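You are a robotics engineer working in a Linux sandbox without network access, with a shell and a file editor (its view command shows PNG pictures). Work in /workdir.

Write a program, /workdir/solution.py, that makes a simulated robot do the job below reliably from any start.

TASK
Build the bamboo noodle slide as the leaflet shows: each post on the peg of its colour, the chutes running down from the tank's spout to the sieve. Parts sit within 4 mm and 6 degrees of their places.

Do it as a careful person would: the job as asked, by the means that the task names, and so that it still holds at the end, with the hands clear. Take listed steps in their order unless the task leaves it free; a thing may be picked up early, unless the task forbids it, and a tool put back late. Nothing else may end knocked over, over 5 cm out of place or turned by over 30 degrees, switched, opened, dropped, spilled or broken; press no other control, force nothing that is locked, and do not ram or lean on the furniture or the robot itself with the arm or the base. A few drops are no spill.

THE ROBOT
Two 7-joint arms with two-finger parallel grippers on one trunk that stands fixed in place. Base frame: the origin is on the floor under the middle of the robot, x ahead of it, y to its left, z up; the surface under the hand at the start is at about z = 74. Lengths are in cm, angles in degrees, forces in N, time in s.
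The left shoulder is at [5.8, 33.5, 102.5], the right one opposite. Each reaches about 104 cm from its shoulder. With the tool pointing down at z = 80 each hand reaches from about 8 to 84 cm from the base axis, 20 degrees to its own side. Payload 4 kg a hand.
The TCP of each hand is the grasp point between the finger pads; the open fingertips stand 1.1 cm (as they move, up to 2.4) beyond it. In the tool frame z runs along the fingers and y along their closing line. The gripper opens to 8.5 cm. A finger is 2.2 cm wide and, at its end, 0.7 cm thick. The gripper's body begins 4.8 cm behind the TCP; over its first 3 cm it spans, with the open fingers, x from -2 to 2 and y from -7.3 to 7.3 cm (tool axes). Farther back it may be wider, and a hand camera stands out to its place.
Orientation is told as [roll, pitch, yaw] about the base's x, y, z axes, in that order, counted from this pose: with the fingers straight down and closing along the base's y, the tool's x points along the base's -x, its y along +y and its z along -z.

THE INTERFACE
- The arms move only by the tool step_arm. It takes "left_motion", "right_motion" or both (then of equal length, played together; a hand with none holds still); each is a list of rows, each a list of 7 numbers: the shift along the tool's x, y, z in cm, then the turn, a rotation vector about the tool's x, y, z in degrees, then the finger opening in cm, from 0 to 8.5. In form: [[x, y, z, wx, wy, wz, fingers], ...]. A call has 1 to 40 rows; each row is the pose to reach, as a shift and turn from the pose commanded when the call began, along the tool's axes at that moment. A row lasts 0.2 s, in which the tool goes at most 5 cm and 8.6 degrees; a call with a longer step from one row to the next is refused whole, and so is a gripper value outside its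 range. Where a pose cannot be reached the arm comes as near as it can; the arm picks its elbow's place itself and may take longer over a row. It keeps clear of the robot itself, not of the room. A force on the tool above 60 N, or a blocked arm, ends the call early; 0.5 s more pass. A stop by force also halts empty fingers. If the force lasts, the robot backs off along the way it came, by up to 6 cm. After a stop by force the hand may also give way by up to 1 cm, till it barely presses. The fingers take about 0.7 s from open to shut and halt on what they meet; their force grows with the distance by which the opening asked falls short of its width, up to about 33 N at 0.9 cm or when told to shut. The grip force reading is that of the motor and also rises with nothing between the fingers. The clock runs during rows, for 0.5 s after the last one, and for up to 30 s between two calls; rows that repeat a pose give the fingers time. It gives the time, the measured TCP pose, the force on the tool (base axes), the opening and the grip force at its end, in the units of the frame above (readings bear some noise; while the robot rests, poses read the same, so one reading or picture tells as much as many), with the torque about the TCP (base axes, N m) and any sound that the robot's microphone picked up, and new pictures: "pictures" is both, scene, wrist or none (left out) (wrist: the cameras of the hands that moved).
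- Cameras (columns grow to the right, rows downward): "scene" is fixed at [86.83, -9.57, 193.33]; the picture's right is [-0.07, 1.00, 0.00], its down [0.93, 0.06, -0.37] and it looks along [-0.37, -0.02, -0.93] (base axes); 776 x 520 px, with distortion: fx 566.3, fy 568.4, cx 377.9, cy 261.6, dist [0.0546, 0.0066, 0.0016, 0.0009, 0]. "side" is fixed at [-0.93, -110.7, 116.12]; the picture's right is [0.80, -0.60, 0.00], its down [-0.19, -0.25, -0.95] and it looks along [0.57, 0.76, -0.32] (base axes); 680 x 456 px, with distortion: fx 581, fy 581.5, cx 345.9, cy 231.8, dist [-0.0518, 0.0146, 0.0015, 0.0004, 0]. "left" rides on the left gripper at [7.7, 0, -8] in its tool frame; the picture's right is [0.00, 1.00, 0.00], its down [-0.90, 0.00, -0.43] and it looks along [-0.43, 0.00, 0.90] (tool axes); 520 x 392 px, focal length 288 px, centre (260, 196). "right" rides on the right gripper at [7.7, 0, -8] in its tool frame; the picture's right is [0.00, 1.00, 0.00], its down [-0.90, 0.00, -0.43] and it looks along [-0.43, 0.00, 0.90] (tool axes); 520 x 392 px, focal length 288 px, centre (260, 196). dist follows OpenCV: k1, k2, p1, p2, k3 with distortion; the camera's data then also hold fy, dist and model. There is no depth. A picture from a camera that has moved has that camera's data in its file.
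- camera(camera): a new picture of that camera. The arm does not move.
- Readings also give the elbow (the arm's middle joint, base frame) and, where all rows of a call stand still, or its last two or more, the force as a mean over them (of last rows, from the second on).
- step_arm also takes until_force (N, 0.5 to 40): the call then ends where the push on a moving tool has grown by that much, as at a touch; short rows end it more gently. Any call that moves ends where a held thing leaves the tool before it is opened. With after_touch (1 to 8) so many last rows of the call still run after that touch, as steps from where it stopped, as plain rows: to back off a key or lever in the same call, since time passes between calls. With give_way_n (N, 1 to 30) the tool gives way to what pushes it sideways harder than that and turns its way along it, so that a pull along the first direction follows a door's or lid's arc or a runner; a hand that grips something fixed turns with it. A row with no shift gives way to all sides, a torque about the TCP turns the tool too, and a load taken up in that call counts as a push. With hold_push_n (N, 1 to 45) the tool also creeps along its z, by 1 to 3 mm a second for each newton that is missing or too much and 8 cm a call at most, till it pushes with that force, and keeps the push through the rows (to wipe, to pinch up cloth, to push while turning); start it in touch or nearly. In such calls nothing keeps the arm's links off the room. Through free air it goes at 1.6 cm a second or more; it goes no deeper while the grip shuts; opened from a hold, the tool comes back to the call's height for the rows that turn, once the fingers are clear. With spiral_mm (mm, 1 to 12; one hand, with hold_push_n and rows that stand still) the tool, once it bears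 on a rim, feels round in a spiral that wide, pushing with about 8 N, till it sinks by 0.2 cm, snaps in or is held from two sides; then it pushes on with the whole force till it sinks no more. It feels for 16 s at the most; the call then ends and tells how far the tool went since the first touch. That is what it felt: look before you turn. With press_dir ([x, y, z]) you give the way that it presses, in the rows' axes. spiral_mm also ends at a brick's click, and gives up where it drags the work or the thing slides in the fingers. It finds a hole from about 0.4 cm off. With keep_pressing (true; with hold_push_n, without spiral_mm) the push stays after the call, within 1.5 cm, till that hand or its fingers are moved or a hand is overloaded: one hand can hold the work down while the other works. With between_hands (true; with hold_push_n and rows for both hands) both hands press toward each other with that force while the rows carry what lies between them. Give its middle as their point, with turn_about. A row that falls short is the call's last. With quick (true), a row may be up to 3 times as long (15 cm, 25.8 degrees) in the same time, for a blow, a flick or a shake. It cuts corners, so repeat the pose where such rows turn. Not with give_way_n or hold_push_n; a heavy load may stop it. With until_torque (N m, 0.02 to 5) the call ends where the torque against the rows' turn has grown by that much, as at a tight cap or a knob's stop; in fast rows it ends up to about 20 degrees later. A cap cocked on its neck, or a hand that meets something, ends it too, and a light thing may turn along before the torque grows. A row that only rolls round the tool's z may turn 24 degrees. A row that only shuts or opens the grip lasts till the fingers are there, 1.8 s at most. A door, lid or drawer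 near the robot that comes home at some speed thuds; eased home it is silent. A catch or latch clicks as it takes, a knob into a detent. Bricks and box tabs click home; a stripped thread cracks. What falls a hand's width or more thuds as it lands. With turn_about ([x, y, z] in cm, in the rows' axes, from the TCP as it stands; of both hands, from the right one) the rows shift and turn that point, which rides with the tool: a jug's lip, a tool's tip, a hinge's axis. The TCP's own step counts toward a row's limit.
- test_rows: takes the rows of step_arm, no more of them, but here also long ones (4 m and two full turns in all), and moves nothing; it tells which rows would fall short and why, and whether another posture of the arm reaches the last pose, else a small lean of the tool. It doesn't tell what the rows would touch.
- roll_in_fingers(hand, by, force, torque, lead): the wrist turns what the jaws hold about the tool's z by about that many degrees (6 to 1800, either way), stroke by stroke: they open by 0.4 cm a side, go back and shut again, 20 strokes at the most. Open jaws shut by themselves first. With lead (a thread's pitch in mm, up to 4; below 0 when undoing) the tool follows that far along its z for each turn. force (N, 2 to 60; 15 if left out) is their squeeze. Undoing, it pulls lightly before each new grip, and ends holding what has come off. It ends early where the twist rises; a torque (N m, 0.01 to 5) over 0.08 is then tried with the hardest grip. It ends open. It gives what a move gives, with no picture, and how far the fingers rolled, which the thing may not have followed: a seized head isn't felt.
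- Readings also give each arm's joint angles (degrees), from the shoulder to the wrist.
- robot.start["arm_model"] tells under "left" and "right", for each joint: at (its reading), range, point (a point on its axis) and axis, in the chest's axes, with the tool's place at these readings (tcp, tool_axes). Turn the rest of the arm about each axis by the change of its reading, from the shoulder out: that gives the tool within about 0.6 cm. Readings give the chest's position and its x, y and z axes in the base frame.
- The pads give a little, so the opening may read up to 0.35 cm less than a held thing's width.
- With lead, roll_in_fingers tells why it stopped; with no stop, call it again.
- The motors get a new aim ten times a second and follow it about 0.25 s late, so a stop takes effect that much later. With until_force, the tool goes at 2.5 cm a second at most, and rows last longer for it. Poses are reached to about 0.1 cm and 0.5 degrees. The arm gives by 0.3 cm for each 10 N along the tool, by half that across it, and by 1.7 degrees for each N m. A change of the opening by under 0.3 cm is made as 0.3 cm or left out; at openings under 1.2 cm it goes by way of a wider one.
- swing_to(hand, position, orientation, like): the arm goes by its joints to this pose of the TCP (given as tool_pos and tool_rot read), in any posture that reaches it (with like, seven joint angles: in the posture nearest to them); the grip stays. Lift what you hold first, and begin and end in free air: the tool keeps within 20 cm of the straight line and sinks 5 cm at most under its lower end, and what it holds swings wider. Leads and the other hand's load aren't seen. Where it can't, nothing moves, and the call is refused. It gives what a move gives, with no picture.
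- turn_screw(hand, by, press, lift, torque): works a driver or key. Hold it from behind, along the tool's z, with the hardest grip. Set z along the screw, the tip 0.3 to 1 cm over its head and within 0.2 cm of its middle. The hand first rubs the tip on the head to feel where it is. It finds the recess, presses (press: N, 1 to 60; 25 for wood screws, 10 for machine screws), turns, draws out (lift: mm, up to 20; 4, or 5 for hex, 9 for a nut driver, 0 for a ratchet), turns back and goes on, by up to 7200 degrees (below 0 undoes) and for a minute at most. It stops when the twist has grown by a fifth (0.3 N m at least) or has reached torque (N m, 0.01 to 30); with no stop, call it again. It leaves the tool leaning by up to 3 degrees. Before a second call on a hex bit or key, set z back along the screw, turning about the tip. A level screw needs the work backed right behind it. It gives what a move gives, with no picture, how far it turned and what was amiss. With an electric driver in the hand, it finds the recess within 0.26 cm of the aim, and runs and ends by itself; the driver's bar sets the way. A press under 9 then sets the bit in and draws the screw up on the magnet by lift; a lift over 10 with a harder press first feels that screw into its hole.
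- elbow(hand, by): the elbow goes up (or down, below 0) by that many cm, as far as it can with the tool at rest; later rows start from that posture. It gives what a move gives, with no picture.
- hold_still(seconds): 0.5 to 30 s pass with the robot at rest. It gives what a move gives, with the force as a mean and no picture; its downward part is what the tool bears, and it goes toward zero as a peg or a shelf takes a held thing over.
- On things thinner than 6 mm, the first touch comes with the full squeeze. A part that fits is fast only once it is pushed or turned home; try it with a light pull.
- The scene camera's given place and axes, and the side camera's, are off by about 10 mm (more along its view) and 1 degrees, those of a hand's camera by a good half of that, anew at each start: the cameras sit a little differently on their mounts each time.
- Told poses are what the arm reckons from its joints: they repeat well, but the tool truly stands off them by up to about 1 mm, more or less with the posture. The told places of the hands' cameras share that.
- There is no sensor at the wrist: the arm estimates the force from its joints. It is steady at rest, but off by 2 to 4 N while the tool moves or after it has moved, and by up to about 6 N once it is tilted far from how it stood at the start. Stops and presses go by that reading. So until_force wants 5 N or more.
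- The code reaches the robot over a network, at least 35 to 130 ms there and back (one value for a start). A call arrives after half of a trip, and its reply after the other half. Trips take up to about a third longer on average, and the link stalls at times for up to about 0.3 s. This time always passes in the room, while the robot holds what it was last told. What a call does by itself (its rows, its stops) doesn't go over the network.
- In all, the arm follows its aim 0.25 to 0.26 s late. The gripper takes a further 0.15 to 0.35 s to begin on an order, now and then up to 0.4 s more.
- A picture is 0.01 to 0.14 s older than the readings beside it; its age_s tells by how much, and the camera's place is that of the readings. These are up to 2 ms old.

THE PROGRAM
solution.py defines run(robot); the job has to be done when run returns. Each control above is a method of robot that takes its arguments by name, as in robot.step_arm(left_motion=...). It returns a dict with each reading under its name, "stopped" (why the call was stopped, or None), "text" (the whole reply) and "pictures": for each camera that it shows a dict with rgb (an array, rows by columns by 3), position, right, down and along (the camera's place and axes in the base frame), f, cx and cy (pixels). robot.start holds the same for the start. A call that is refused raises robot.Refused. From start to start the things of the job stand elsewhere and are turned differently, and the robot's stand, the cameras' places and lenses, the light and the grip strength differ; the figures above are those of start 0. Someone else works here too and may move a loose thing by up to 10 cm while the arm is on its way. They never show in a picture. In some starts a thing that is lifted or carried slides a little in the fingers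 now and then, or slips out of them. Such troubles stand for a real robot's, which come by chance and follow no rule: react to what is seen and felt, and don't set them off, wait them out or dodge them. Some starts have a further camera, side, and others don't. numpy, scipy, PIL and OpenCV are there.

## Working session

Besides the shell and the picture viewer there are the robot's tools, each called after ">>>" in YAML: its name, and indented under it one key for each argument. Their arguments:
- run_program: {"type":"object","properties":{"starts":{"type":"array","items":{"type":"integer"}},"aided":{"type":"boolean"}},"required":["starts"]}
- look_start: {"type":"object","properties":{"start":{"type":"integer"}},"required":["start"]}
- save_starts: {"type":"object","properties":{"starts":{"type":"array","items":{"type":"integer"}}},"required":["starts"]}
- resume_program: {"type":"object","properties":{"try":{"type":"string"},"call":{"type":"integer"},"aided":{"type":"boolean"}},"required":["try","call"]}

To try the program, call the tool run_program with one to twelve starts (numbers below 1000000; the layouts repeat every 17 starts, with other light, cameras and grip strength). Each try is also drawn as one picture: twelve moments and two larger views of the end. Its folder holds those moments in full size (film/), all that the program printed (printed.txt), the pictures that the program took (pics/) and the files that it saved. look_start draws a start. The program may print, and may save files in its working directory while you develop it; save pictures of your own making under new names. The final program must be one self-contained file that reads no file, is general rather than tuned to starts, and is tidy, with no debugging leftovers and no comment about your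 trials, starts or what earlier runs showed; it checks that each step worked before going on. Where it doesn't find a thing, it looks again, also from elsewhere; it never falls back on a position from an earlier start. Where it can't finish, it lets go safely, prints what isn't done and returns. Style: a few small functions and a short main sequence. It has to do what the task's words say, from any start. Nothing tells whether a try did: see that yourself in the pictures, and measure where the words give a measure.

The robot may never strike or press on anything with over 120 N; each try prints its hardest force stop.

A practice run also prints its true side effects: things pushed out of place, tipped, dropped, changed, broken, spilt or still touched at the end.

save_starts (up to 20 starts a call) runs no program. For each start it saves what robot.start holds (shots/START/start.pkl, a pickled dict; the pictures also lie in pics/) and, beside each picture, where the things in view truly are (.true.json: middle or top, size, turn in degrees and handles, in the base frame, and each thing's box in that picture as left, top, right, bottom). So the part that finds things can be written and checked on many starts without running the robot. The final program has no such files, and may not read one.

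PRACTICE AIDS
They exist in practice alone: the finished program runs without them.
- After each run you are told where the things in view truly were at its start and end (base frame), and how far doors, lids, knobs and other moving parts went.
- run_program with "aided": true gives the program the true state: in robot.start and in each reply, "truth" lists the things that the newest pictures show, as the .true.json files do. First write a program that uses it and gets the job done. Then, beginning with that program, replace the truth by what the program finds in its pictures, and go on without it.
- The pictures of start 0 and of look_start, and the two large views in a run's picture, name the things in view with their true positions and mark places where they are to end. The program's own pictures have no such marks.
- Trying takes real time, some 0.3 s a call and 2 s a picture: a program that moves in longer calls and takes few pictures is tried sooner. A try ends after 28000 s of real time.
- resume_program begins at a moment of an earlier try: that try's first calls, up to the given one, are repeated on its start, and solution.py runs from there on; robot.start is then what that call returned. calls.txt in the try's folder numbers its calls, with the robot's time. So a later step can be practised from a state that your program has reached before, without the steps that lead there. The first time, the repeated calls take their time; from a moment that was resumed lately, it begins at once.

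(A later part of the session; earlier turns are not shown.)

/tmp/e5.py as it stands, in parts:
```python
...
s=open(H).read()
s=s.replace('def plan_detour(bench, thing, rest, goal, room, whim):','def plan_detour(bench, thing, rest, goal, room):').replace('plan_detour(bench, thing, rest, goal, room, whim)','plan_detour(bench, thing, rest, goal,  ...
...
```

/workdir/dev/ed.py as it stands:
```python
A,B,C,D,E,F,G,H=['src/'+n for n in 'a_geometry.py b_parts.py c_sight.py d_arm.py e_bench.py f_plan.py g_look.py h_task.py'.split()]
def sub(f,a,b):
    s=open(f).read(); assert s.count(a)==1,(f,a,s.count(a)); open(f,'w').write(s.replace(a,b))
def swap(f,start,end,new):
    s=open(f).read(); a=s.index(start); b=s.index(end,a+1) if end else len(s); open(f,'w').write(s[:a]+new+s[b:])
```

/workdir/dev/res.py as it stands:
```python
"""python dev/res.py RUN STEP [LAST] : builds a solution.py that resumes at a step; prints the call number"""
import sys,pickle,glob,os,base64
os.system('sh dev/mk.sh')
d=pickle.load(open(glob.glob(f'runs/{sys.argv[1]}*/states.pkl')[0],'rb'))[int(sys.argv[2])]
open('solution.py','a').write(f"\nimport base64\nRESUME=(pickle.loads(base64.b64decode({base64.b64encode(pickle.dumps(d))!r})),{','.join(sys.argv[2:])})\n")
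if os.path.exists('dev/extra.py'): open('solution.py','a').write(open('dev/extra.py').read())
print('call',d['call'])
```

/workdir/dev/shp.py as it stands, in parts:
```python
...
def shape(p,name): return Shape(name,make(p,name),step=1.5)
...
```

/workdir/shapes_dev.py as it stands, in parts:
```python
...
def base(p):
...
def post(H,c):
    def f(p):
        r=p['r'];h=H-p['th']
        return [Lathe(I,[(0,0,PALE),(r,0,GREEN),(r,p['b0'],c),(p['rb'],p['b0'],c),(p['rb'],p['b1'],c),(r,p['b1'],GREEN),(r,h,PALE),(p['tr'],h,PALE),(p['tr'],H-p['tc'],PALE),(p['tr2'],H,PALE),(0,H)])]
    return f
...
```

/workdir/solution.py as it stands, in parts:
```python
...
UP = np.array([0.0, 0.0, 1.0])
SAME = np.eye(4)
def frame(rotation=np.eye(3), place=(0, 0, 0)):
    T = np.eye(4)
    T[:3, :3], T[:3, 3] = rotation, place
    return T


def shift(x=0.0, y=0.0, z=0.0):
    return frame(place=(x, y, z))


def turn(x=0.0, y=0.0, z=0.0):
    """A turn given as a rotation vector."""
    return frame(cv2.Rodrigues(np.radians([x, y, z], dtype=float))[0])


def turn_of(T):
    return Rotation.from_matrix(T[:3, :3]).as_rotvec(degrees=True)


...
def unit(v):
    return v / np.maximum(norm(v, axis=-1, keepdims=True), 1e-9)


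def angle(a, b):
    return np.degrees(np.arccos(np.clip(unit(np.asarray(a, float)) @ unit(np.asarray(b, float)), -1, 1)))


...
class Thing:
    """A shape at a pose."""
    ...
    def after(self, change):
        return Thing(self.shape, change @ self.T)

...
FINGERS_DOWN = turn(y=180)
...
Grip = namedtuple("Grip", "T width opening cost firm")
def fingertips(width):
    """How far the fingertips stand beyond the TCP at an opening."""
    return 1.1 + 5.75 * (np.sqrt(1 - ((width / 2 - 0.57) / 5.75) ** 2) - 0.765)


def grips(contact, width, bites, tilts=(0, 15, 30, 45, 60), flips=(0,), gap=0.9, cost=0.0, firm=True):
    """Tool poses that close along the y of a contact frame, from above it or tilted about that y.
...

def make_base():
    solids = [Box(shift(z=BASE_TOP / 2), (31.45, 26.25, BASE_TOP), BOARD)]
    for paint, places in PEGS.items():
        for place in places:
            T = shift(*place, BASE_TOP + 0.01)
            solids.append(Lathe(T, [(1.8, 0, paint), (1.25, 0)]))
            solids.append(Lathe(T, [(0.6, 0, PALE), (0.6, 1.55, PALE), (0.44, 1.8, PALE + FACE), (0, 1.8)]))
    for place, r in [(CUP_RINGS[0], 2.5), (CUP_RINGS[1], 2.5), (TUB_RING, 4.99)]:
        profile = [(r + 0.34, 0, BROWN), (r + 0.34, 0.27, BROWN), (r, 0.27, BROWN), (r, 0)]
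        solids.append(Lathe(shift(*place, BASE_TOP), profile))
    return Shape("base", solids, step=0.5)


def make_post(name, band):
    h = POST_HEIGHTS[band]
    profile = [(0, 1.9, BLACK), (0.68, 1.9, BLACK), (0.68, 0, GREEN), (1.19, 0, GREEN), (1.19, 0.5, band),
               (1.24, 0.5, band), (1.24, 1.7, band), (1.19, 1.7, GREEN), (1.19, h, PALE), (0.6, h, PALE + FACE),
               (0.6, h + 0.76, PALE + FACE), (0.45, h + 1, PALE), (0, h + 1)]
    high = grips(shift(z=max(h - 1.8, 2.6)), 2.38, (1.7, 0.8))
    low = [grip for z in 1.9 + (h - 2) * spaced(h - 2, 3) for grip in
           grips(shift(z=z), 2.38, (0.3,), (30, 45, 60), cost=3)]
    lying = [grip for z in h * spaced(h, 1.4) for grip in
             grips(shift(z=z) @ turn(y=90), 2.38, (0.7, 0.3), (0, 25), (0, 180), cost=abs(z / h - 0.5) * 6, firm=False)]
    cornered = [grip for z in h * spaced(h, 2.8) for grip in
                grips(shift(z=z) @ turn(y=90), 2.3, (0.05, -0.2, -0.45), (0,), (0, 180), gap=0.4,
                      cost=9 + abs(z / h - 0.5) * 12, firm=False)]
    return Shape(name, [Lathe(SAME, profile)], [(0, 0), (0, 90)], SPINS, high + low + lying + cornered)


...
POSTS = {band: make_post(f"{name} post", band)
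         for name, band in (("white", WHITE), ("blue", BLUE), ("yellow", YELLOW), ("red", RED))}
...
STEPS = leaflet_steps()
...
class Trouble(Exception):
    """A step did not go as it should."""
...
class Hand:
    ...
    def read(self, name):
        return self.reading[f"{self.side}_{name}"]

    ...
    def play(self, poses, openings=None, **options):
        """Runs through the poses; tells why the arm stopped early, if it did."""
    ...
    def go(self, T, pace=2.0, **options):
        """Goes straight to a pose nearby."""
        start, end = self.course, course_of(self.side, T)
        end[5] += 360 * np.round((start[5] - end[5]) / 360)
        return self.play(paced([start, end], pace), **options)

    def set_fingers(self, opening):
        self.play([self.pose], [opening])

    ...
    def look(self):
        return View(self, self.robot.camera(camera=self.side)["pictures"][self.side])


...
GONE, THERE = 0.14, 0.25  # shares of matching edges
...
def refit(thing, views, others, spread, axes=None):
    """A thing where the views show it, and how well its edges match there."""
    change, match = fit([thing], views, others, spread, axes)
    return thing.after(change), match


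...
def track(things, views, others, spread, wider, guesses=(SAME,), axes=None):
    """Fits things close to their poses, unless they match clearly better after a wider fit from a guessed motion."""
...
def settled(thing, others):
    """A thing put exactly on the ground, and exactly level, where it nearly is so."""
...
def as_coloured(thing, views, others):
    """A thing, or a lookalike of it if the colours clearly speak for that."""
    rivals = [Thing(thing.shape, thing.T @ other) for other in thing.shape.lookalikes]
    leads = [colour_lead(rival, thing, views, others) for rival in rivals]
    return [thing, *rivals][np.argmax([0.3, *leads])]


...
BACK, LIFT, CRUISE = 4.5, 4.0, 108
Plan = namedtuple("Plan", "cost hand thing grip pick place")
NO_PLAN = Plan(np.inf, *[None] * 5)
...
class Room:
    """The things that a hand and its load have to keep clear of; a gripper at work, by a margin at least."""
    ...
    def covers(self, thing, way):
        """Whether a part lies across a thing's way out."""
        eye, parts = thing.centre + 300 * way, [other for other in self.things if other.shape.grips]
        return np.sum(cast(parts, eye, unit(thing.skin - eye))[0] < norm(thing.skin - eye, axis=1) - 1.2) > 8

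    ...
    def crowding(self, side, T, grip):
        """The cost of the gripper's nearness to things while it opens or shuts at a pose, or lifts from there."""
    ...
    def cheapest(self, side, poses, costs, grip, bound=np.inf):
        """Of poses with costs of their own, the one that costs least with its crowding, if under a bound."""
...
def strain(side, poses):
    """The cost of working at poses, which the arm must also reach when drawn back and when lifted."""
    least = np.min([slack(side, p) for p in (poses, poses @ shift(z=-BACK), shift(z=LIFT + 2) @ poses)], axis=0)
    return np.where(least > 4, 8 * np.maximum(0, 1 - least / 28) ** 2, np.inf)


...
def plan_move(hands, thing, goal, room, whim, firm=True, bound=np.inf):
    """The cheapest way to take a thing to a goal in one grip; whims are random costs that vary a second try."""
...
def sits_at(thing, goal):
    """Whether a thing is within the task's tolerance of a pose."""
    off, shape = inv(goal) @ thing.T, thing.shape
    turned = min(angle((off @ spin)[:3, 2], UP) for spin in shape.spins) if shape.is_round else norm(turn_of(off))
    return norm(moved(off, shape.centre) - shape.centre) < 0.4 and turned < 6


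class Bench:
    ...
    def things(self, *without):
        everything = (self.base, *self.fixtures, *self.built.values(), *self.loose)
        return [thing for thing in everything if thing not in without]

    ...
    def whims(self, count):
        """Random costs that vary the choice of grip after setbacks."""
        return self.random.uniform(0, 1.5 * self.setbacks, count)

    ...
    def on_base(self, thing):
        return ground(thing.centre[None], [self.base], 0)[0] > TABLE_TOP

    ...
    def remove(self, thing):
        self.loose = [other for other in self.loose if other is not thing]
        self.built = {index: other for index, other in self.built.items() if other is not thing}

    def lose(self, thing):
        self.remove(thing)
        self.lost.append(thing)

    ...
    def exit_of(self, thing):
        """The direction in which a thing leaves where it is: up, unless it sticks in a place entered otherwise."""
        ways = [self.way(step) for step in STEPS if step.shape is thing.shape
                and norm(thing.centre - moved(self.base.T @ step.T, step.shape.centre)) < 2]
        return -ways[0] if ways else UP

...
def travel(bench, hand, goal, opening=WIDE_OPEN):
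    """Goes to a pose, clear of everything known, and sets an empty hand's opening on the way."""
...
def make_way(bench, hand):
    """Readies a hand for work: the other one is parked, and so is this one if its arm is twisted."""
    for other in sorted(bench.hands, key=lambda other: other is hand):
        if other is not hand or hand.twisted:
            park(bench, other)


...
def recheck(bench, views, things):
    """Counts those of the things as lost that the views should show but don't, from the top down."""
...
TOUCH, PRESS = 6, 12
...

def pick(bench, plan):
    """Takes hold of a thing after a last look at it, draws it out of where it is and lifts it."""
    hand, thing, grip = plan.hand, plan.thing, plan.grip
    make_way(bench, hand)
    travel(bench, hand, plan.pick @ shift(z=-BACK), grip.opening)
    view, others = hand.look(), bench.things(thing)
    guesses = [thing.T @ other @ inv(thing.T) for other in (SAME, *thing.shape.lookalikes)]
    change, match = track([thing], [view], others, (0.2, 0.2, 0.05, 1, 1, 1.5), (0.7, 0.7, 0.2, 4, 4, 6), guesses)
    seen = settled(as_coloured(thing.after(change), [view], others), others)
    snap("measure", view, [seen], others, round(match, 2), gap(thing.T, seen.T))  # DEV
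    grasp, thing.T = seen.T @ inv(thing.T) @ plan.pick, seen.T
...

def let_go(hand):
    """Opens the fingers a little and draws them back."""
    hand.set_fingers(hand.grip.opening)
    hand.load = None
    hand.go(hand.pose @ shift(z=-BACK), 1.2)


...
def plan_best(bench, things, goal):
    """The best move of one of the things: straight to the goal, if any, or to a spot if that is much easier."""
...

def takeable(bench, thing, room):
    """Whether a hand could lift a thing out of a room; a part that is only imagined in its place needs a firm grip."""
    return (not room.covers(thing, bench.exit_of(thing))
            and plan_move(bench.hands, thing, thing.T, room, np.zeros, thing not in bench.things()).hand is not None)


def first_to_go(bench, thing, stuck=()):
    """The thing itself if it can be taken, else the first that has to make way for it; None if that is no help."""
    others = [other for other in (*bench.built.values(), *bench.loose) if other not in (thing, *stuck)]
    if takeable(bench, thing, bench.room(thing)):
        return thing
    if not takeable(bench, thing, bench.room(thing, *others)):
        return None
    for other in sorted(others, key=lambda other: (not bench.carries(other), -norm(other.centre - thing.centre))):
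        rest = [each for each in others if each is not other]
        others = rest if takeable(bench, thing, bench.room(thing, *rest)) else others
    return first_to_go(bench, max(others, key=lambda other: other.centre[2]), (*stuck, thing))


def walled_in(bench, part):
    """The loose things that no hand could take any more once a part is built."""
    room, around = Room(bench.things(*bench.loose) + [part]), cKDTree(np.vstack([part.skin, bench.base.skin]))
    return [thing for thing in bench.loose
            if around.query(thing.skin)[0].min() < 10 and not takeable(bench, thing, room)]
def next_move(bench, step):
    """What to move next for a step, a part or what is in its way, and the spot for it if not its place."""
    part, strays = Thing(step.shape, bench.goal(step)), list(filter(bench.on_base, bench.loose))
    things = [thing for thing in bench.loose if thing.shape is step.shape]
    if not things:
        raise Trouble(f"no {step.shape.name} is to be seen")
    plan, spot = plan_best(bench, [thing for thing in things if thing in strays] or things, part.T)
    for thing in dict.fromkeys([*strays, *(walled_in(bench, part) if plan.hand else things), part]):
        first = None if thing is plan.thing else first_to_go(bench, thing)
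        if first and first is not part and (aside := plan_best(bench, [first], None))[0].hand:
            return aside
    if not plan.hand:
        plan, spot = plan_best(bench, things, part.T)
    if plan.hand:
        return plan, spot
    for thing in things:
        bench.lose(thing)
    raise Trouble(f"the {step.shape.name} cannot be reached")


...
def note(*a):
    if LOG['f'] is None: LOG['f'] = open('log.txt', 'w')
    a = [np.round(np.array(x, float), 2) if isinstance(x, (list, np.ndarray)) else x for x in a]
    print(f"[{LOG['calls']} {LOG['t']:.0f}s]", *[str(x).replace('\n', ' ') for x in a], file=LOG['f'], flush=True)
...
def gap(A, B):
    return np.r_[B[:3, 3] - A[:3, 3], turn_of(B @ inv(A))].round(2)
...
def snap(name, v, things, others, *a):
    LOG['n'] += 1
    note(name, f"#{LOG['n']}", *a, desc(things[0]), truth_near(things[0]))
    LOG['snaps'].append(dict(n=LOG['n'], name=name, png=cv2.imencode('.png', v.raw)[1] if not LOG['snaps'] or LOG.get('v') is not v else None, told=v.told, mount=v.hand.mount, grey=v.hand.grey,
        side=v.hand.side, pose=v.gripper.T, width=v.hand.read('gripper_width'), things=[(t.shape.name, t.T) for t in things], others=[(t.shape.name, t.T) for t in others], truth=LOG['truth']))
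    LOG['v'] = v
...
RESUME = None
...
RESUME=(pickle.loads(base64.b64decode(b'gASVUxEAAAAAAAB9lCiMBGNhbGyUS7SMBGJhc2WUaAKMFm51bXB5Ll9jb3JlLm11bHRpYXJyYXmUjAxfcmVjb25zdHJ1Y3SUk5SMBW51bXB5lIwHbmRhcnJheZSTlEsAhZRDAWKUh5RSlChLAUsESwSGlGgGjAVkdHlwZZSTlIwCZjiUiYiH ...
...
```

```bash
cd /workdir && grep -v travel runs/031_start47/log.txt | cut -c1-260 | head -30; grep -n "until_force" -A2 runs/031_start47/replies.txt | cut -c1-520 | head -12
```

```text
[187 0s] STEP 11
[187 0s] plan 11 right 0.4 blue post [56.   20.38 81.1 ] yaw -180.0 tilt 0.0 [ 55.87  20.25  85.29  10.61 -10.6  225.04] [ 60.2  -19.81  86.09 -15.     0.01  89.95] False
[189 435s] measure #1 0.03 [-0.   -0.03 -0.   -0.    0.    0.  ] blue post [56.   20.35 81.1 ] yaw -180.0 tilt 0.0 
[189 435s] TROUBLE 0 things have moved
[196 457s] search 0.44 blue post [72.26  2.3  75.26] yaw 90.5 tilt 90.9 
[196 457s] plan 11 left 21.8 blue post [72.26  2.3  75.22] yaw 90.7 tilt 90.0 [ 70.72   0.57  77.71  -1.79 -29.95  86.59] [ 71.76  27.27  82.12 -86.93 -23.29 105.  ] True
[198 490s] measure #2 0.58 [ 0.07  0.11  0.   -0.    0.   -0.53] blue post [72.27  2.41 75.22] yaw -93.7 tilt 90.0 
[200 494s] grasp None 1.16 2.3 0.7 [-0.05  0.04 -0.32 -0.1   0.01  0.05]
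[202 498s] TROUBLE 11 the fingers missed the blue post
[209 519s] search 0.47 blue post [72.61  2.19 75.18] yaw -92.6 tilt 89.2 
[209 519s] plan 11 left 24.1 blue post [72.61  2.19 75.22] yaw 87.9 tilt 90.0 [ 71.04   0.48  77.71  -2.28 -29.91  85.65] [ 73.76  23.27  82.12 -86.93 -23.29 105.  ] True
[212 562s] measure #3 0.55 [-0.07  0.17  0.   -0.    0.    0.17] blue post [72.56  2.35 75.22] yaw -94.2 tilt 90.0 
[214 566s] grasp None 1.16 2.3 0.9 [-0.04 -0.03 -0.32  0.11  0.19  0.12]
[216 570s] TROUBLE 11 the fingers missed the blue post
[224 593s] search 0.51 blue post [72.86  2.13 75.14] yaw -94.6 tilt 89.3 
[224 593s] plan 11 left 26.2 blue post [72.86  2.13 75.22] yaw -94.6 tilt 90.0 [ 71.28   0.43  77.71  -2.47 -29.9   85.28] [ 73.76  23.27  82.12 -86.93 -23.29 105.  ] True
[227 633s] measure #4 0.55 [-0.05  0.17  0.    0.   -0.    0.12] blue post [72.82  2.3  75.22] yaw 85.4 tilt 90.0 
[229 637s] grasp None 1.16 2.3 0.6 [-0.09  0.1  -0.32  0.11  0.09  0.1 ]
[231 639s] TROUBLE 11 the fingers missed the blue post
[239 663s] search 0.5 blue post [73.17  2.1  75.22] yaw -98.0 tilt 89.2 
[239 663s] TROUBLE 11 the blue post cannot be reached
[245 704s] search 0.53 blue post [73.21  2.13 75.18] yaw -97.1 tilt 89.5 
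[245 704s] TROUBLE 11 the blue post cannot be reached
[252 747s] search 0.53 blue post [73.17  2.11 75.22] yaw -95.1 tilt 89.1 
[252 747s] TROUBLE 11 the blue post cannot be reached
[258 789s] search 0.52 blue post [73.19  2.14 75.15] yaw -93.9 tilt 89.6 
[258 789s] TROUBLE 11 the blue post cannot be reached
[264 831s] search 0.52 blue post [73.18  2.13 75.18] yaw -94.3 tilt 89.4 
[264 831s] TROUBLE 11 the blue post cannot be reached
[270 872s] search 0.52 blue post [73.19  2.12 75.17] yaw -94.9 tilt 89.4 
12:199 step_arm {'left_motion': (10, [-0.17, 0.07, 4.52, -0.2, 0.29, 0.7, 3.1]), 'until_force': 8} time_s: 493.0 | left_tool_pos: [70.72, 0.74, 77.65] | left_tool_rot: [-29.7, -0.2, 86.0] | left_contact_force: [-1.4, 0.4, 0.6] | left_torque: [-0.19, -0.03, 0.03] | left_gripper_width: 3.13 | left_grip_force: 0.0 | left_joint angles: [30.0, 56.9, -4.3, 75.3, 40.6, 26.7, 29.2] | left_elbow: [36.81, 15.88, 125.5] | right_tool_pos: [42.1, -62.09, 107.73] | right_tool_rot: [-0.4, 0.2, -179.9] | right_contact_force: [0.6,
13-200 step_arm {'left_motion': (1, [-0.0, 0.0, 0.0, 0.0, -0.0, -0.0, 1.1])} time_s: 494.4 | left_tool_pos: [70.76, 0.66, 78.03] | left_tool_rot: [-30.0, -0.1, 86.0] | left_contact_force: [-2.9, 0.5, 3.8] | left_mean force: [-2.42, 0.6, 2.34] | left_torque: [-0.13, -0.27, -0.06] | left_gripper_width: 1.16 | left_grip_force: 0.7 | left_joint angles: [30.1, 56.5, -4.3, 75.4, 40.7, 26.7, 29.1] | left_elbow: [36.6, 15.9, 125.7] | right_tool_pos: [42.09, -62.09, 107.73] | right_tool_rot: [-0.4, 0.2, -179.9] | right_cont
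14-201 step_arm {'left_motion': (1, [0.0, 0.0, -0.0, 0.0, 0.0, 0.0, 3.1])} time_s: 495.9 | left_tool_pos: [70.75, 0.68, 78.05] | left_tool_rot: [-30.0, -0.1, 86.0] | left_contact_force: [-2.4, 0.2, -0.4] | left_mean force: [-2.3, 0.28, -0.17] | left_torque: [-0.13, -0.26, -0.06] | left_gripper_width: 3.13 | left_grip_force: 0.1 | left_joint angles: [30.1, 56.5, -4.2, 75.4, 40.7, 26.6, 29.1] | left_elbow: [36.6, 15.9, 125.8] | right_tool_pos: [42.1, -62.09, 107.73] | right_tool_rot: [-0.4, 0.2, -179.9] | right_conta
--
26:213 step_arm {'left_motion': (10, [-0.23, 0.09, 4.53, 0.0, -0.19, -0.14, 3.1]), 'until_force': 8} time_s: 565.2 | left_tool_pos: [70.99, 0.72, 77.67] | left_tool_rot: [-29.9, 0.1, 85.7] | left_contact_force: [-0.7, 0.7, 2.2] | left_torque: [-0.41, 0.03, -0.19] | left_gripper_width: 3.13 | left_grip_force: 0.1 | left_joint angles: [30.0, 56.9, -3.8, 75.1, 39.5, 26.0, 30.5] | left_elbow: [36.78, 15.89, 125.47] | right_tool_pos: [42.17, -62.1, 107.68] | right_tool_rot: [-0.3, -0.2, -179.8] | right_contact_force: [-
27-214 step_arm {'left_motion': (1, [0.0, 0.0, -0.0, 0.0, 0.0, 0.0, 1.1])} time_s: 566.5 | left_tool_pos: [71.03, 0.67, 78.03] | left_tool_rot: [-30.2, 0.1, 85.7] | left_contact_force: [-1.5, 0.5, 5.0] | left_mean force: [-1.11, 0.8, 3.69] | left_torque: [-0.24, 0.01, -0.22] | left_gripper_width: 1.16 | left_grip_force: 0.9 | left_joint angles: [30.1, 56.6, -3.7, 75.2, 39.5, 26.0, 30.4] | left_elbow: [36.72, 15.9, 125.7] | right_tool_pos: [42.16, -62.1, 107.68] | right_tool_rot: [-0.3, -0.2, -179.8] | right_contact
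28-215 step_arm {'left_motion': (1, [-0.0, -0.0, 0.0, -0.0, 0.0, 0.0, 3.1])} time_s: 568.1 | left_tool_pos: [71.03, 0.68, 78.04] | left_tool_rot: [-30.2, 0.1, 85.7] | left_contact_force: [-0.7, 0.2, 1.3] | left_mean force: [-0.56, 0.36, 1.49] | left_torque: [-0.24, 0.04, -0.22] | left_gripper_width: 3.16 | left_grip_force: 0.0 | left_joint angles: [30.1, 56.6, -3.6, 75.3, 39.5, 25.9, 30.3] | left_elbow: [36.58, 15.89, 125.68] | right_tool_pos: [42.17, -62.1, 107.68] | right_tool_rot: [-0.3, -0.2, -179.8] | right_co
--
41:228 step_arm {'left_motion': (10, [-0.06, 0.09, 4.39, 0.1, -0.05, -0.09, 3.1]), 'until_force': 8} time_s: 635.4 | left_tool_pos: [71.3, 0.59, 77.64] | left_tool_rot: [-29.9, 0.0, 85.4] | left_contact_force: [-2.1, 0.9, 2.1] | left_torque: [-0.1, -0.09, 0.01] | left_gripper_width: 3.13 | left_grip_force: 0.1 | left_joint angles: [29.9, 57.3, -3.7, 74.2, 38.5, 26.3, 31.8] | left_elbow: [36.9, 15.8, 125.21] | right_tool_pos: [41.7, -61.98, 107.78] | right_tool_rot: [-0.1, -0.2, 179.9] | right_contact_force: [0.2, 1
42-229 step_arm {'left_motion': (1, [0.0, 0.0, -0.0, 0.0, -0.0, 0.0, 1.1])} time_s: 636.6 | left_tool_pos: [71.34, 0.5, 78.03] | left_tool_rot: [-30.1, 0.1, 85.3] | left_contact_force: [-2.4, 0.2, 4.6] | left_mean force: [-2.39, 0.56, 3.56] | left_torque: [0.0, -0.22, -0.11] | left_gripper_width: 1.16 | left_grip_force: 0.6 | left_joint angles: [30.0, 56.9, -3.7, 74.3, 38.5, 26.2, 31.8] | left_elbow: [36.81, 15.8, 125.51] | right_tool_pos: [41.7, -61.99, 107.78] | right_tool_rot: [-0.1, -0.2, 179.9] | right_contact
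43-230 step_arm {'left_motion': (1, [-0.0, 0.0, -0.0, 0.0, -0.0, -0.0, 3.1])} time_s: 637.7 | left_tool_pos: [71.27, 0.56, 77.73] | left_tool_rot: [-30.1, 0.1, 85.3] | left_contact_force: [-1.7, 0.0, 0.9] | left_mean force: [-1.72, 0.13, 2.51] | left_torque: [0.02, -0.16, -0.07] | left_gripper_width: 3.13 | left_grip_force: 0.1 | left_joint angles: [30.2, 57.1, -3.4, 74.7, 38.7, 25.8, 31.4] | left_elbow: [36.82, 15.69, 125.41] | right_tool_pos: [41.71, -61.98, 107.78] | right_tool_rot: [-0.1, -0.2, 179.9] | right_c
```

```bash
cd /workdir && python - <<'E'
exec(open('dev/ed.py').read())
swap(H,'def pick(','def let_go(','''def reach(bench, plan):
    """Brings the open fingers to a thing after a last look at it; tells why they stopped early, if they did."""
    hand, thing = plan.hand, plan.thing
    make_way(bench, hand)
    travel(bench, hand, plan.pick @ shift(z=-BACK), plan.grip.opening)
    view, others = hand.look(), bench.things(thing)
    guesses = [thing.T @ other @ inv(thing.T) for other in (SAME, *thing.shape.lookalikes)]
    change, match = track([thing], [view], others, (0.2, 0.2, 0.05, 1, 1, 1.5), (0.7, 0.7, 0.2, 4, 4, 6), guesses)
    seen = settled(as_coloured(thing.after(change), [view], others), others)
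    snap("measure", view, [seen], others, round(match, 2), gap(thing.T, seen.T))  # DEV
    grasp, thing.T = seen.T @ inv(thing.T) @ plan.pick, seen.T
    shifted = norm(grasp[:3, 3] - plan.pick[:3, 3]) > 0.8 or norm(turn_of(inv(grasp) @ plan.pick)) > 7
    if match < (THERE if shifted else GONE):
        bench.lose(thing)
    recheck(bench, [view], bench.loose)
    if bench.lost or shifted:
        raise Trouble("things have moved")
    hand.grip = plan.grip
    return hand.play(np.array([grasp @ shift(z=z) for z in np.linspace(-BACK, 0, 10)]), until_force=8)


def pick(bench, plan):
    """Takes hold of a thing, draws it out of where it is and lifts it."""
    hand, thing, stop = plan.hand, plan.thing, reach(bench, plan)
    if not stop:
        hand.set_fingers(max(plan.grip.width - 1.2, 0))
    note("grasp", stop, hand.read("gripper_width"), plan.grip.width, hand.read("grip_force"), gap(hand.pose, plan.pick))  # DEV
    if stop or not hand.holds:
        let_go(hand)
        bench.lose(thing)
        raise Trouble(f"the fingers missed the {thing.shape.name}")
    bench.remove(thing)
    hand.load = Thing(thing.shape, inv(hand.pose) @ thing.T)
    stuck = bench.on_base(thing) and hand.go(shift(*2 * bench.exit_of(thing)) @ hand.pose, 0.6)
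    if stuck or hand.go(shift(z=LIFT) @ hand.pose, 1.5):
        raise Trouble(f"the {thing.shape.name} did not lift")


def roll_clear(bench, plan):
    """Rolls a lying post a little way with a fingertip; where it ends has to be seen."""
    hand, stop = plan.hand, reach(bench, plan)
    note("roll", stop, gap(hand.pose, plan.pick), hand.read("contact_force"))  # DEV
    hand.go(plan.place @ inv(plan.pick) @ hand.pose, 0.3, until_force=PRESS)
    note("rolled", hand.reading["stopped"], gap(hand.pose, plan.place), hand.read("contact_force"))  # DEV
    hand.go(shift(z=LIFT) @ hand.pose, 0.6)
    bench.lose(plan.thing)


''')
sub(H,'''def takeable(bench, thing, room):
    """Whether a hand could lift a thing out of a room; a part that is only imagined in its place needs a firm grip."""
    return (not room.covers(thing, bench.exit_of(thing))
            and plan_move(bench.hands, thing, thing.T, room, np.zeros, thing not in bench.things()).hand is not None)
''','''def takeable(bench, thing, room):
    """Whether a hand could lift a thing out of a room; a part in its place takes a firm grip."""
    firm = any(sits_at(thing, bench.base.T @ step.T) for step in STEPS if step.shape is thing.shape)
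    return (not room.covers(thing, bench.exit_of(thing))
            and plan_move(bench.hands, thing, thing.T, room, np.zeros, firm).hand is not None)


def plan_roll(bench, post):
    """A move that rolls a lying post away from what it lies against; a fingertip comes down just behind its top."""
    room, bare, plans = bench.room(post), Room([bench.base, *bench.fixtures]), [NO_PLAN]
    lying = post.shape in POSTS.values() and abs(post.T[2, 2]) < 0.3
    for ahead in np.outer((1, -1), unit(np.cross(UP, post.T[:3, 2]))) if lying else ():
        if takeable(bench, post.after(shift(*1.5 * ahead)), bare):
            behind = frame(np.c_[np.cross(ahead, UP), ahead, UP], post.centre) @ shift(0, -0.7, 0.75)
            poses = np.array([behind @ shift(x) @ turn(x=-10) @ turn(y=tilt) @ shift(y=RAKE.width / 2) @ turn(z=flip)
                              @ RAKE.T for x in (0, -1.5, 1.5) for tilt in (0, -25, 25) for flip in (0, 180)])
            for hand in bench.hands:
                costs = strain(hand.side, poses) + np.arange(len(poses)) / 4 + bench.whims(len(poses))
                costs += [room.crowding(hand.side, shift(*3 * ahead) @ T, RAKE) for T in poses]
                cost, T = room.cheapest(hand.side, poses, costs, RAKE)
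                plans += [] if T is None else [Plan(cost, hand, post, RAKE, T, shift(*3 * ahead) @ T)]
    return min(plans, key=itemgetter(0)), None
''')
sub(H,'''        first = None if thing is plan.thing else first_to_go(bench, thing)
        if first and first is not part and (aside := plan_best(bench, [first], None))[0].hand:
            return aside
''','''        first = part if thing is plan.thing else first_to_go(bench, thing)
        if first is not part:
            aside = plan_best(bench, [first], None) if first else plan_roll(bench, thing)
            if aside[0].hand:
                return aside
''')
sub(H,'''        pick(bench, plan)
        if spot is None:
''','''        if plan.grip is RAKE:
            return roll_clear(bench, plan)
        pick(bench, plan)
        if spot is None:
''')
sub(B,'''def make_base():''','''RAKE = Grip(FINGERS_DOWN @ shift(z=-fingertips(3.2)), 3.2, 3.2, 0, False)


def make_base():''')
sub(B,"(0.05, -0.2, -0.45)","(0.05,)")
E
python dev/res.py 030_start47 11 11 && cat >> solution.py <<'E'
RESUME[0]['call']=187;RESUME[0]['hands'][0]=(*RESUME[0]['hands'][0][:2],1.18)
real_pick=pick
def pick(bench,plan):
    if plan.thing.T[2,2]>.5: return real_pick(bench,plan)
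    hand=plan.hand;post=plan.thing
    for bite in (0.1,-0.05,-0.2,-0.35):
        gs=grips(shift(z=5.8)@turn(y=90),2.38,(bite,),(0,),(0,180),gap=0.4,firm=False)
        poses=np.array([post.T@s@g.T for g in gs[::2] for s in [turn(z=a) for a in range(0,360,3)]]);g=gs[0]
        room=bench.room(post);c,T=room.cheapest(hand.side,poses,strain(hand.side,poses)+np.array([angle(p[:3,2],-UP) for p in poses]),g)
        if T is None: note('none',bite);continue
        stop=reach(bench,Plan(0,hand,post,g,T,T));p0=hand.pose;hand.set_fingers(1.18)
        note('pinch',bite,stop,angle(T[:3,2],-UP),hand.read('gripper_width'),hand.read('grip_force'),gap(p0,hand.pose),hand.read('contact_force'))
        hand.go(shift(z=1)@p0,1.5);hand.play([hand.pose]*15)
        note('lifted',hand.read('gripper_width'),hand.read('grip_force'));hand.look()
        hand.go(p0,.4,until_force=6);let_go(hand)
        post.T=settled(refit(post,[hand.look()],bench.things(post),(.5,.5,.1,1,1,3))[0],bench.things(post)).T
    raise SystemExit
E
```

```text
2051 solution.py
call 180
```

>>> resume_program:
  try: "030_start47"
  call: 187

```text
start 47: the program ran to its end; ended at 552 s after 52 calls; force stops 0; side effects: none; picture: runs/032_start47/film.png
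truly, at the start (base frame, cm): noodle slide base middle [52.0, -14.0, 75.7], turned -90.0 degrees; red-banded bamboo post middle [46.5, 7.8, 77.3], turned 83.0 degrees; red-banded bamboo post middle [82.4, 20.6, 76.5], turned 164.0 degrees; yellow-banded bamboo post middle [56.0, 14.2, 79.2], turned -90.0 degrees; yellow-banded bamboo post middle [47.8, 24.1, 79.2], turned -128.0 degrees; blue-banded bamboo post middle [56.0, 20.4, 81.1], turned -90.0 degrees; blue-banded bamboo post middle [62.8, 20.4, 81.1], turned -90.0 degrees; white-banded bamboo post middle [56.0, 26.6, 82.8], turned -90.0 degrees; white-banded bamboo post middle [62.8, 26.6, 82.8], turned -90.0 degrees; bamboo chute middle [52.9, -44.9, 77.2], turned 93.0 degrees; bamboo chute middle [60.5, -53.4, 77.2], turned -87.0 degrees; bamboo chute middle [66.5, -44.1, 77.2], turned -87.0 degrees; bamboo water tank middle [48.3, 33.2, 78.0], turned 93.0 degrees; cane spout middle [56.8, 33.7, 74.6], turned 31.0 degrees; tank lid middle [37.5, 32.0, 75.7], turned -5.0 degrees; striped dipping cup middle [48.2, 16.7, 77.1], turned -90.0 degrees
truly, at the end (base frame, cm): noodle slide base middle [52.0, -14.0, 75.7], turned -90.0 degrees; red-banded bamboo post middle [42.9, -23.1, 78.1], turned 74.0 degrees; red-banded bamboo post middle [42.9, -12.1, 78.1], turned 75.0 degrees; yellow-banded bamboo post middle [58.4, -24.5, 80.0], turned -90.0 degrees; yellow-banded bamboo post middle [47.4, -24.5, 80.0], turned 156.0 degrees; blue-banded bamboo post middle [60.2, -20.0, 81.9], turned -173.0 degrees; blue-banded bamboo post middle [60.2, -9.0, 81.9], turned -105.0 degrees; white-banded bamboo post middle [56.0, 26.6, 82.8], turned -90.0 degrees; white-banded bamboo post middle [62.8, 26.6, 82.8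], turned -90.0 degrees; bamboo chute middle [52.9, -44.9, 77.2], turned 93.0 degrees; bamboo chute middle [43.0, -17.6, 82.0], turned 90.0 degrees; bamboo chute middle [52.9, -24.5, 85.8], turned -180.0 degrees; bamboo water tank middle [48.3, 33.2, 78.0], turned 93.0 degrees; cane spout middle [56.8, 33.7, 74.6], turned 31.0 degrees; tank lid middle [37.5, 32.0, 75.7], turned -5.0 degrees; striped dipping cup middle [51.6, -17.9, 77.9], turned -60.0 degrees
Trying again: things have moved.
      ~~~~~~~~^^^^^^^^^^^^^^
  File "solution.py", line 1983, in run
    build(bench, robot.Refused)
    ~~~~~^^^^^^^^^^^^^^^^^^^^^^
  File "solution.py", line 1954, in build
    advance(bench)
    ~~~~~~~^^^^^^^
  File "solution.py", line 1924, in advance
    checkpoint(bench, bench.to_do()[0] if bench.to_do() else 18)  # DEV
    ~~~~~~~~~~^^^^^^^^^^^^^^^^^^^^^^^^^^^^^^^^^^^^^^^^^^^^^^^^^^
  File "solution.py", line 2033, in checkpoint
    if RESUME and len(RESUME) > 2 and index > RESUME[2]: raise SystemExit
                                                         ^^^^^^^^^^^^^^^^
SystemExit
```

```bash
cd /workdir && grep -v travel runs/032_start47/log.txt | cut -c1-260 | head -40
```

```text
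[187 0s] STEP 11
[187 0s] plan 11 right 0.4 blue post [56.   20.38 81.1 ] yaw -180.0 tilt 0.0 [ 55.87  20.25  85.29  10.61 -10.6  225.04] [ 60.2  -19.81  86.09 -15.     0.01  89.95] False
[189 440s] measure #1 0.03 [ 0.   -0.11 -0.   -0.    0.   -0.  ] blue post [56.   20.28 81.1 ] yaw -180.0 tilt 0.0 
[189 440s] TROUBLE 0 things have moved
[196 461s] search 0.01 blue post [74.51  4.41 76.3 ] yaw -111.7 tilt 94.3 
[224 516s] search 0.2 blue post [ 61.12 -15.99  81.94] yaw 179.7 tilt 0.4 
[224 516s] plan 11 right 1.6 blue post [ 61.12 -15.99  81.9 ] yaw 179.7 tilt 0.0 [ 61.12 -15.99  86.12  -0.    -0.   224.71] [ 60.2  -19.99  86.12  -0.     0.   269.95] False
[227 530s] measure #2 0.43 [-0.04 -0.05  0.   -0.    0.   -0.  ] blue post [ 61.08 -16.04  81.9 ] yaw 179.7 tilt 0.0 
[229 534s] grasp None 2.36 2.38 35.2 [-0.   -0.02 -0.04  0.    0.14 -0.39]
[234 544s] load #3 0.29 [ 0.08  0.12 -0.04  0.29  0.05 -0.  ] 2.36 blue post [ 60.29 -19.97  86.08] yaw -135.6 tilt 0.3 
[234 544s] site #4 0.52 [ 0.01 -0.    0.   -0.    0.    0.03] base [ 51.97 -14.01  75.71] yaw -90.0 tilt 0.0 
[236 549s] touch True 0.04 [-0.5  0.9 -0.1] [ 0.05 -0.01  0.04  0.05 -0.01 -0.16]
[239 552s] placed #5 11 0.43 [ 0.08 -0.08 -0.   -0.    0.    0.  ] [ 0.08 -0.08 -0.  ] blue post [ 60.28 -20.08  81.9 ] yaw -90.0 tilt 0.0 
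[239 552s] CRASH Traceback (most recent call last):   File "solution.py", line 2048, in run     try: real_run(Proxy(robot))          ~~~~~~~~^^^^^^^^^^^^^^   File "solution.py", line 1983, in run     build(bench, robot.Refused)     ~~~~~^^^^^^^^^^^^^^^^^^^^^^ 
[239 552s] cpu 12.155915647
```

```bash
cd /workdir && sed -i "s/RESUME\[0\]\['call'\]=187;RESUME\[0\]\['hands'\]\[0\]=(\*RESUME\[0\]\['hands'\]\[0\]\[:2\],1.18)/RESUME[0]['call']=194;RESUME[0]['hands'][0]=(*RESUME[0]['hands'][0][:2],8.5);RESUME[0]['loose']=[t for t in RESUME[0]['loose'] if t[0]!='blue post']/" solution.py && cp solution.py /tmp/exp47.py && grep -c "=194" solution.py; ls runs/032_start47/pics | grep png | tr '\n' ' '
```

```text
1
224_right.png 228_left.png 230_left.png 232_left.png 235_right.png 237_right.png 240_right.png 242_right.png 244_right.png 246_right.png 248_right.png 251_left.png 253_left.png 256_left.png 258_left.png 260_left.png 262_left.png 265_right.png 273_right.png 278_right.png 
```

>>> resume_program:
  try: "030_start47"
  call: 194

```text
start 47: the program ran to its end; ended at 507 s after 4 calls; force stops 0; side effects: none; picture: runs/033_start47/film.png
truly, at the start (base frame, cm): noodle slide base middle [52.0, -14.0, 75.7], turned -90.0 degrees; red-banded bamboo post middle [46.5, 7.8, 77.3], turned 83.0 degrees; red-banded bamboo post middle [82.4, 20.6, 76.5], turned 164.0 degrees; yellow-banded bamboo post middle [56.0, 14.2, 79.2], turned -90.0 degrees; yellow-banded bamboo post middle [47.8, 24.1, 79.2], turned -128.0 degrees; blue-banded bamboo post middle [56.0, 20.4, 81.1], turned -90.0 degrees; blue-banded bamboo post middle [62.8, 20.4, 81.1], turned -90.0 degrees; white-banded bamboo post middle [56.0, 26.6, 82.8], turned -90.0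 degrees; white-banded bamboo post middle [62.8, 26.6, 82.8], turned -90.0 degrees; bamboo chute middle [52.9, -44.9, 77.2], turned 93.0 degrees; bamboo chute middle [60.5, -53.4, 77.2], turned -87.0 degrees; bamboo chute middle [66.5, -44.1, 77.2], turned -87.0 degrees; bamboo water tank middle [48.3, 33.2, 78.0], turned 93.0 degrees; cane spout middle [56.8, 33.7, 74.6], turned 31.0 degrees; tank lid middle [37.5, 32.0, 75.7], turned -5.0 degrees; striped dipping cup middle [48.2, 16.7, 77.1], turned -90.0 degrees
truly, at the end (base frame, cm): noodle slide base middle [52.0, -14.0, 75.7], turned -90.0 degrees; red-banded bamboo post middle [42.9, -23.1, 78.1], turned 74.0 degrees; red-banded bamboo post middle [42.9, -12.1, 78.1], turned 75.0 degrees; yellow-banded bamboo post middle [58.4, -24.5, 80.0], turned -83.0 degrees; yellow-banded bamboo post middle [47.4, -24.5, 80.0], turned 155.0 degrees; blue-banded bamboo post middle [57.3, -19.4, 76.8], turned -142.0 degrees; blue-banded bamboo post middle [60.2, -9.0, 81.9], turned -105.0 degrees; white-banded bamboo post middle [56.0, 26.6, 82.8], turned -90.0 degrees; white-banded bamboo post middle [62.8, 26.6, 82.8], turned -90.0 degrees; bamboo chute middle [52.9, -44.9, 77.2], turned 93.0 degrees; bamboo chute middle [43.0, -17.6, 82.0], turned 90.0 degrees; bamboo chute middle [52.9, -24.5, 85.8], turned 180.0 degrees; bamboo water tank middle [48.3, 33.2, 78.0], turned 93.0 degrees; cane spout middle [56.8, 33.7, 74.6], turned 31.0 degrees; tank lid middle [37.5, 32.0, 75.7], turned -5.0 degrees; striped dipping cup middle [51.6, -18.0, 77.9], turned -60.0 degrees
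Trying again: there is no clear way.
Trying again: there is no clear way.
Trying again: there is no clear way.
Trying again: there is no clear way.
Trying again: there is no clear way.
Trying again: there is no clear way.
Trying again: there is no clear way.
Trying again: there is no clear way.
Trying again: there is no clear way.
Trying again: there is no clear way.
Trying again: there is no clear way.
Trying again: there is no clear way.
Trying again: there is no clear way.
Stopped: the blue post could not be put in its place.
Not in place: blue post, white post, white post, chute, tank, lid, spout.
```

```bash
cd /workdir && grep -v travel runs/033_start47/log.txt | cut -c1-260 | head -40
```

```text
[195 461s] TROUBLE 0 there is no clear way
[195 461s] TROUBLE 11 there is no clear way
[195 461s] TROUBLE 11 there is no clear way
[195 461s] TROUBLE 11 there is no clear way
[195 461s] TROUBLE 11 there is no clear way
[195 461s] TROUBLE 11 there is no clear way
[195 461s] TROUBLE 11 there is no clear way
[195 461s] TROUBLE 11 there is no clear way
[195 461s] TROUBLE 11 there is no clear way
[195 461s] TROUBLE 11 there is no clear way
[195 461s] TROUBLE 11 there is no clear way
[195 461s] TROUBLE 11 there is no clear way
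[195 461s] TROUBLE 11 there is no clear way
[198 507s] untwist [-38.1  20.6   1.   74.7  -0.3  84.5  39. ] [ 0.09  0.14  0.03 -0.2  -0.1  -0.  ]
[198 507s] cpu 49.656843218
```

```bash
cd /workdir && grep "^19[3]" runs/030_start47/replies.txt | cut -c1-900; cat runs/033_start47/replies.txt | cut -c1-900; sed -n '190,197p' runs/030_start47/calls.txt
```

```text
193 step_arm {'left_motion': (12, [5.88, 8.62, -1.97, 3.26, -15.18, 40.19, 8.5])} time_s: 452.7 | left_tool_pos: [53.48, 3.25, 98.88] | left_tool_rot: [-0.2, -12.4, 0.1] | left_contact_force: [0.8, 0.0, 1.1] | left_torque: [-0.07, 0.13, -0.16] | left_gripper_width: 8.52 | left_grip_force: 0.1 | left_joint angles: [19.7, 32.3, -27.5, 78.4, 25.0, 64.7, 128.4] | left_elbow: [27.12, 26.1, 138.18] | right_tool_pos: [41.93, -61.99, 107.96] | right_tool_rot: [0.1, 0.0, -180.0] | right_contact_force: [0.1, 0.5, 0.6] | right_torque: [-0.08, 0.14, 0.05] | right_gripper_width: 8.52 | right_grip_force: 0.1 | right_joint angles: [-33.6, 20.5, 8.2, 75.0, -2.8, 84.6, 41.6] | right_elbow: [18.11, -41.68, 141.79] | left joints allow a turn about the tool's z of: [60.0, -360.0] | chest position: [0.01, 0.02, 102.47] | chest axes: [[1.0, 0.0, 0.0], [0.0, 1.0, 0.0], [0.0, 0.0, 1.0]]
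195 step_arm {'left_motion': (31, [8.98, 58.74, -11.59, -19.72, -0.42, -178.65, 8.5])} time_s: 461.4 | left_tool_pos: [42.37, 62.03, 108.04] | left_tool_rot: [0.1, -0.2, 179.4] | left_contact_force: [-0.4, 1.1, 2.2] | left_torque: [-0.16, -0.03, -0.03] | left_gripper_width: 8.48 | left_grip_force: 0.1 | left_joint angles: [-29.5, 21.3, 14.3, 74.0, -5.1, 85.5, 43.9] | left_elbow: [19.2, 41.1, 141.61] | right_tool_pos: [1.97, -8.42, 108.55] | right_tool_rot: [3.2, 10.1, 103.4] | right_contact_force: [0.8, 0.7, 1.0] | right_torque: [-0.02, -0.01, -0.03] | right_gripper_width: 8.48 | right_grip_force: 0.0 | right_joint angles: [81.9, -0.3, -14.6, 100.5, -2.0, 90.1, -173.1] | right_elbow: [6.48, -33.4, 144.6] | left joints allow a turn about the tool's z of: [140.0, -260.0] | chest position: [0.01, 0.02, 102.47] | chest axes: [[1.0, 0.0, 0.0], [0.0, 1.0, 0.0], [0.0, 0.0, 1.0]]
196 step_arm {'right_motion': (19, [60.35, -27.11, 9.81, 9.45, -6.42, -76.65, 8.5])} time_s: 495.9 | left_tool_pos: [42.37, 62.03, 108.06] | left_tool_rot: [0.1, -0.1, 179.9] | left_contact_force: [0.0, 0.7, 2.2] | left_torque: [-0.09, 0.05, -0.13] | left_gripper_width: 8.48 | left_grip_force: 0.0 | left_joint angles: [-29.5, 21.3, 14.4, 74.0, -5.1, 85.5, 43.4] | left_elbow: [19.2, 41.1, 141.61] | right_tool_pos: [42.05, -62.0, 107.97] | right_tool_rot: [0.0, 0.1, 180.0] | right_contact_force: [-0.4, 1.1, 0.7] | right_torque: [-0.04, -0.07, 0.06] | right_gripper_width: 8.48 | right_grip_force: 0.1 | right_joint angles: [100.6, -55.3, 73.3, 76.1, 57.9, 111.3, -8.2] | right_elbow: [13.31, -66.5, 126.89] | right joints allow a turn about the tool's z of: [200.0, -180.0] | chest position: [0.01, 0.01, 102.47] | chest axes: [[1.0, 0.0, 0.0], [0.0, 1.0, 0.0001], [0.0, -0.0001, 1.0]]
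197 elbow {'hand': 'right', 'by': 30} time_s: 499.2 | left_tool_pos: [42.36, 62.04, 108.05] | left_tool_rot: [0.1, -0.1, 179.9] | left_contact_force: [0.2, 0.7, 1.9] | left_torque: [-0.06, 0.08, -0.13] | left_gripper_width: 8.48 | left_grip_force: 0.0 | left_joint angles: [-29.4, 21.3, 14.4, 74.0, -5.1, 85.5, 43.4] | left_elbow: [19.2, 41.1, 141.61] | right_tool_pos: [42.06, -61.9, 108.03] | right_tool_rot: [-0.1, 0.2, 179.8] | right_contact_force: [-0.1, 0.3, 0.4] | right_torque: [0.03, 0.06, -0.01] | right_gripper_width: 8.48 | right_grip_force: 0.0 | right_joint angles: [118.3, -22.3, 149.1, 75.6, 11.1, 84.9, 31.6] | right_elbow: [15.0, -45.98, 141.52] | right hand out of reach, approached as far as the arm can: row 1 | chest position: [0.01, 0.02, 102.47] | chest axes: [[1.0, 0.0, 0.0], [0.0, 1.0, 0.0], [0.0, 0.0, 1.0]]
198 swing_to {'hand': 'right', 'position': [42.06, -61.9, 108.03], 'orientation': [-0.1, 0.2, 179.8], 'like': [-38.359468076687556, 20.233020463202646, -0.0, 75.24913142947283, -0.20316169519685104, 84.4224092363803, 38.179220251189726]} time_s: 506.9 | left_tool_pos: [42.37, 62.04, 108.04] | left_tool_rot: [0.1, -0.2, 179.9] | left_contact_force: [-0.3, -0.4, 1.9] | left_torque: [0.03, 0.06, -0.24] | left_gripper_width: 8.48 | left_grip_force: 0.0 | left_joint angles: [-29.4, 21.3, 14.4, 74.0, -5.1, 85.5, 43.4] | left_elbow: [19.2, 41.1, 141.61] | right_tool_pos: [42.09, -61.86, 108.03] | right_tool_rot: [0.2, 0.1, 180.0] | right_contact_force: [0.9, 0.7, -0.1] | right_torque: [-0.11, 0.15, 0.14] | right_gripper_width: 8.48 | right_grip_force: 0.1 | right_joint angles: [-38.1, 20.6, 1.0, 74.7, -0.3, 84.5, 39.0] | right_elbow: [17.32, -42.5, 141.9] | chest position: [0.01, 0.02, 102.47] 
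190 442.3 s camera
191 449.7 s step_arm
192 449.8 s camera
193 452.7 s step_arm
194 452.8 s camera
195 475.0 s step_arm
196 480.2 s step_arm
197 480.2 s camera
```

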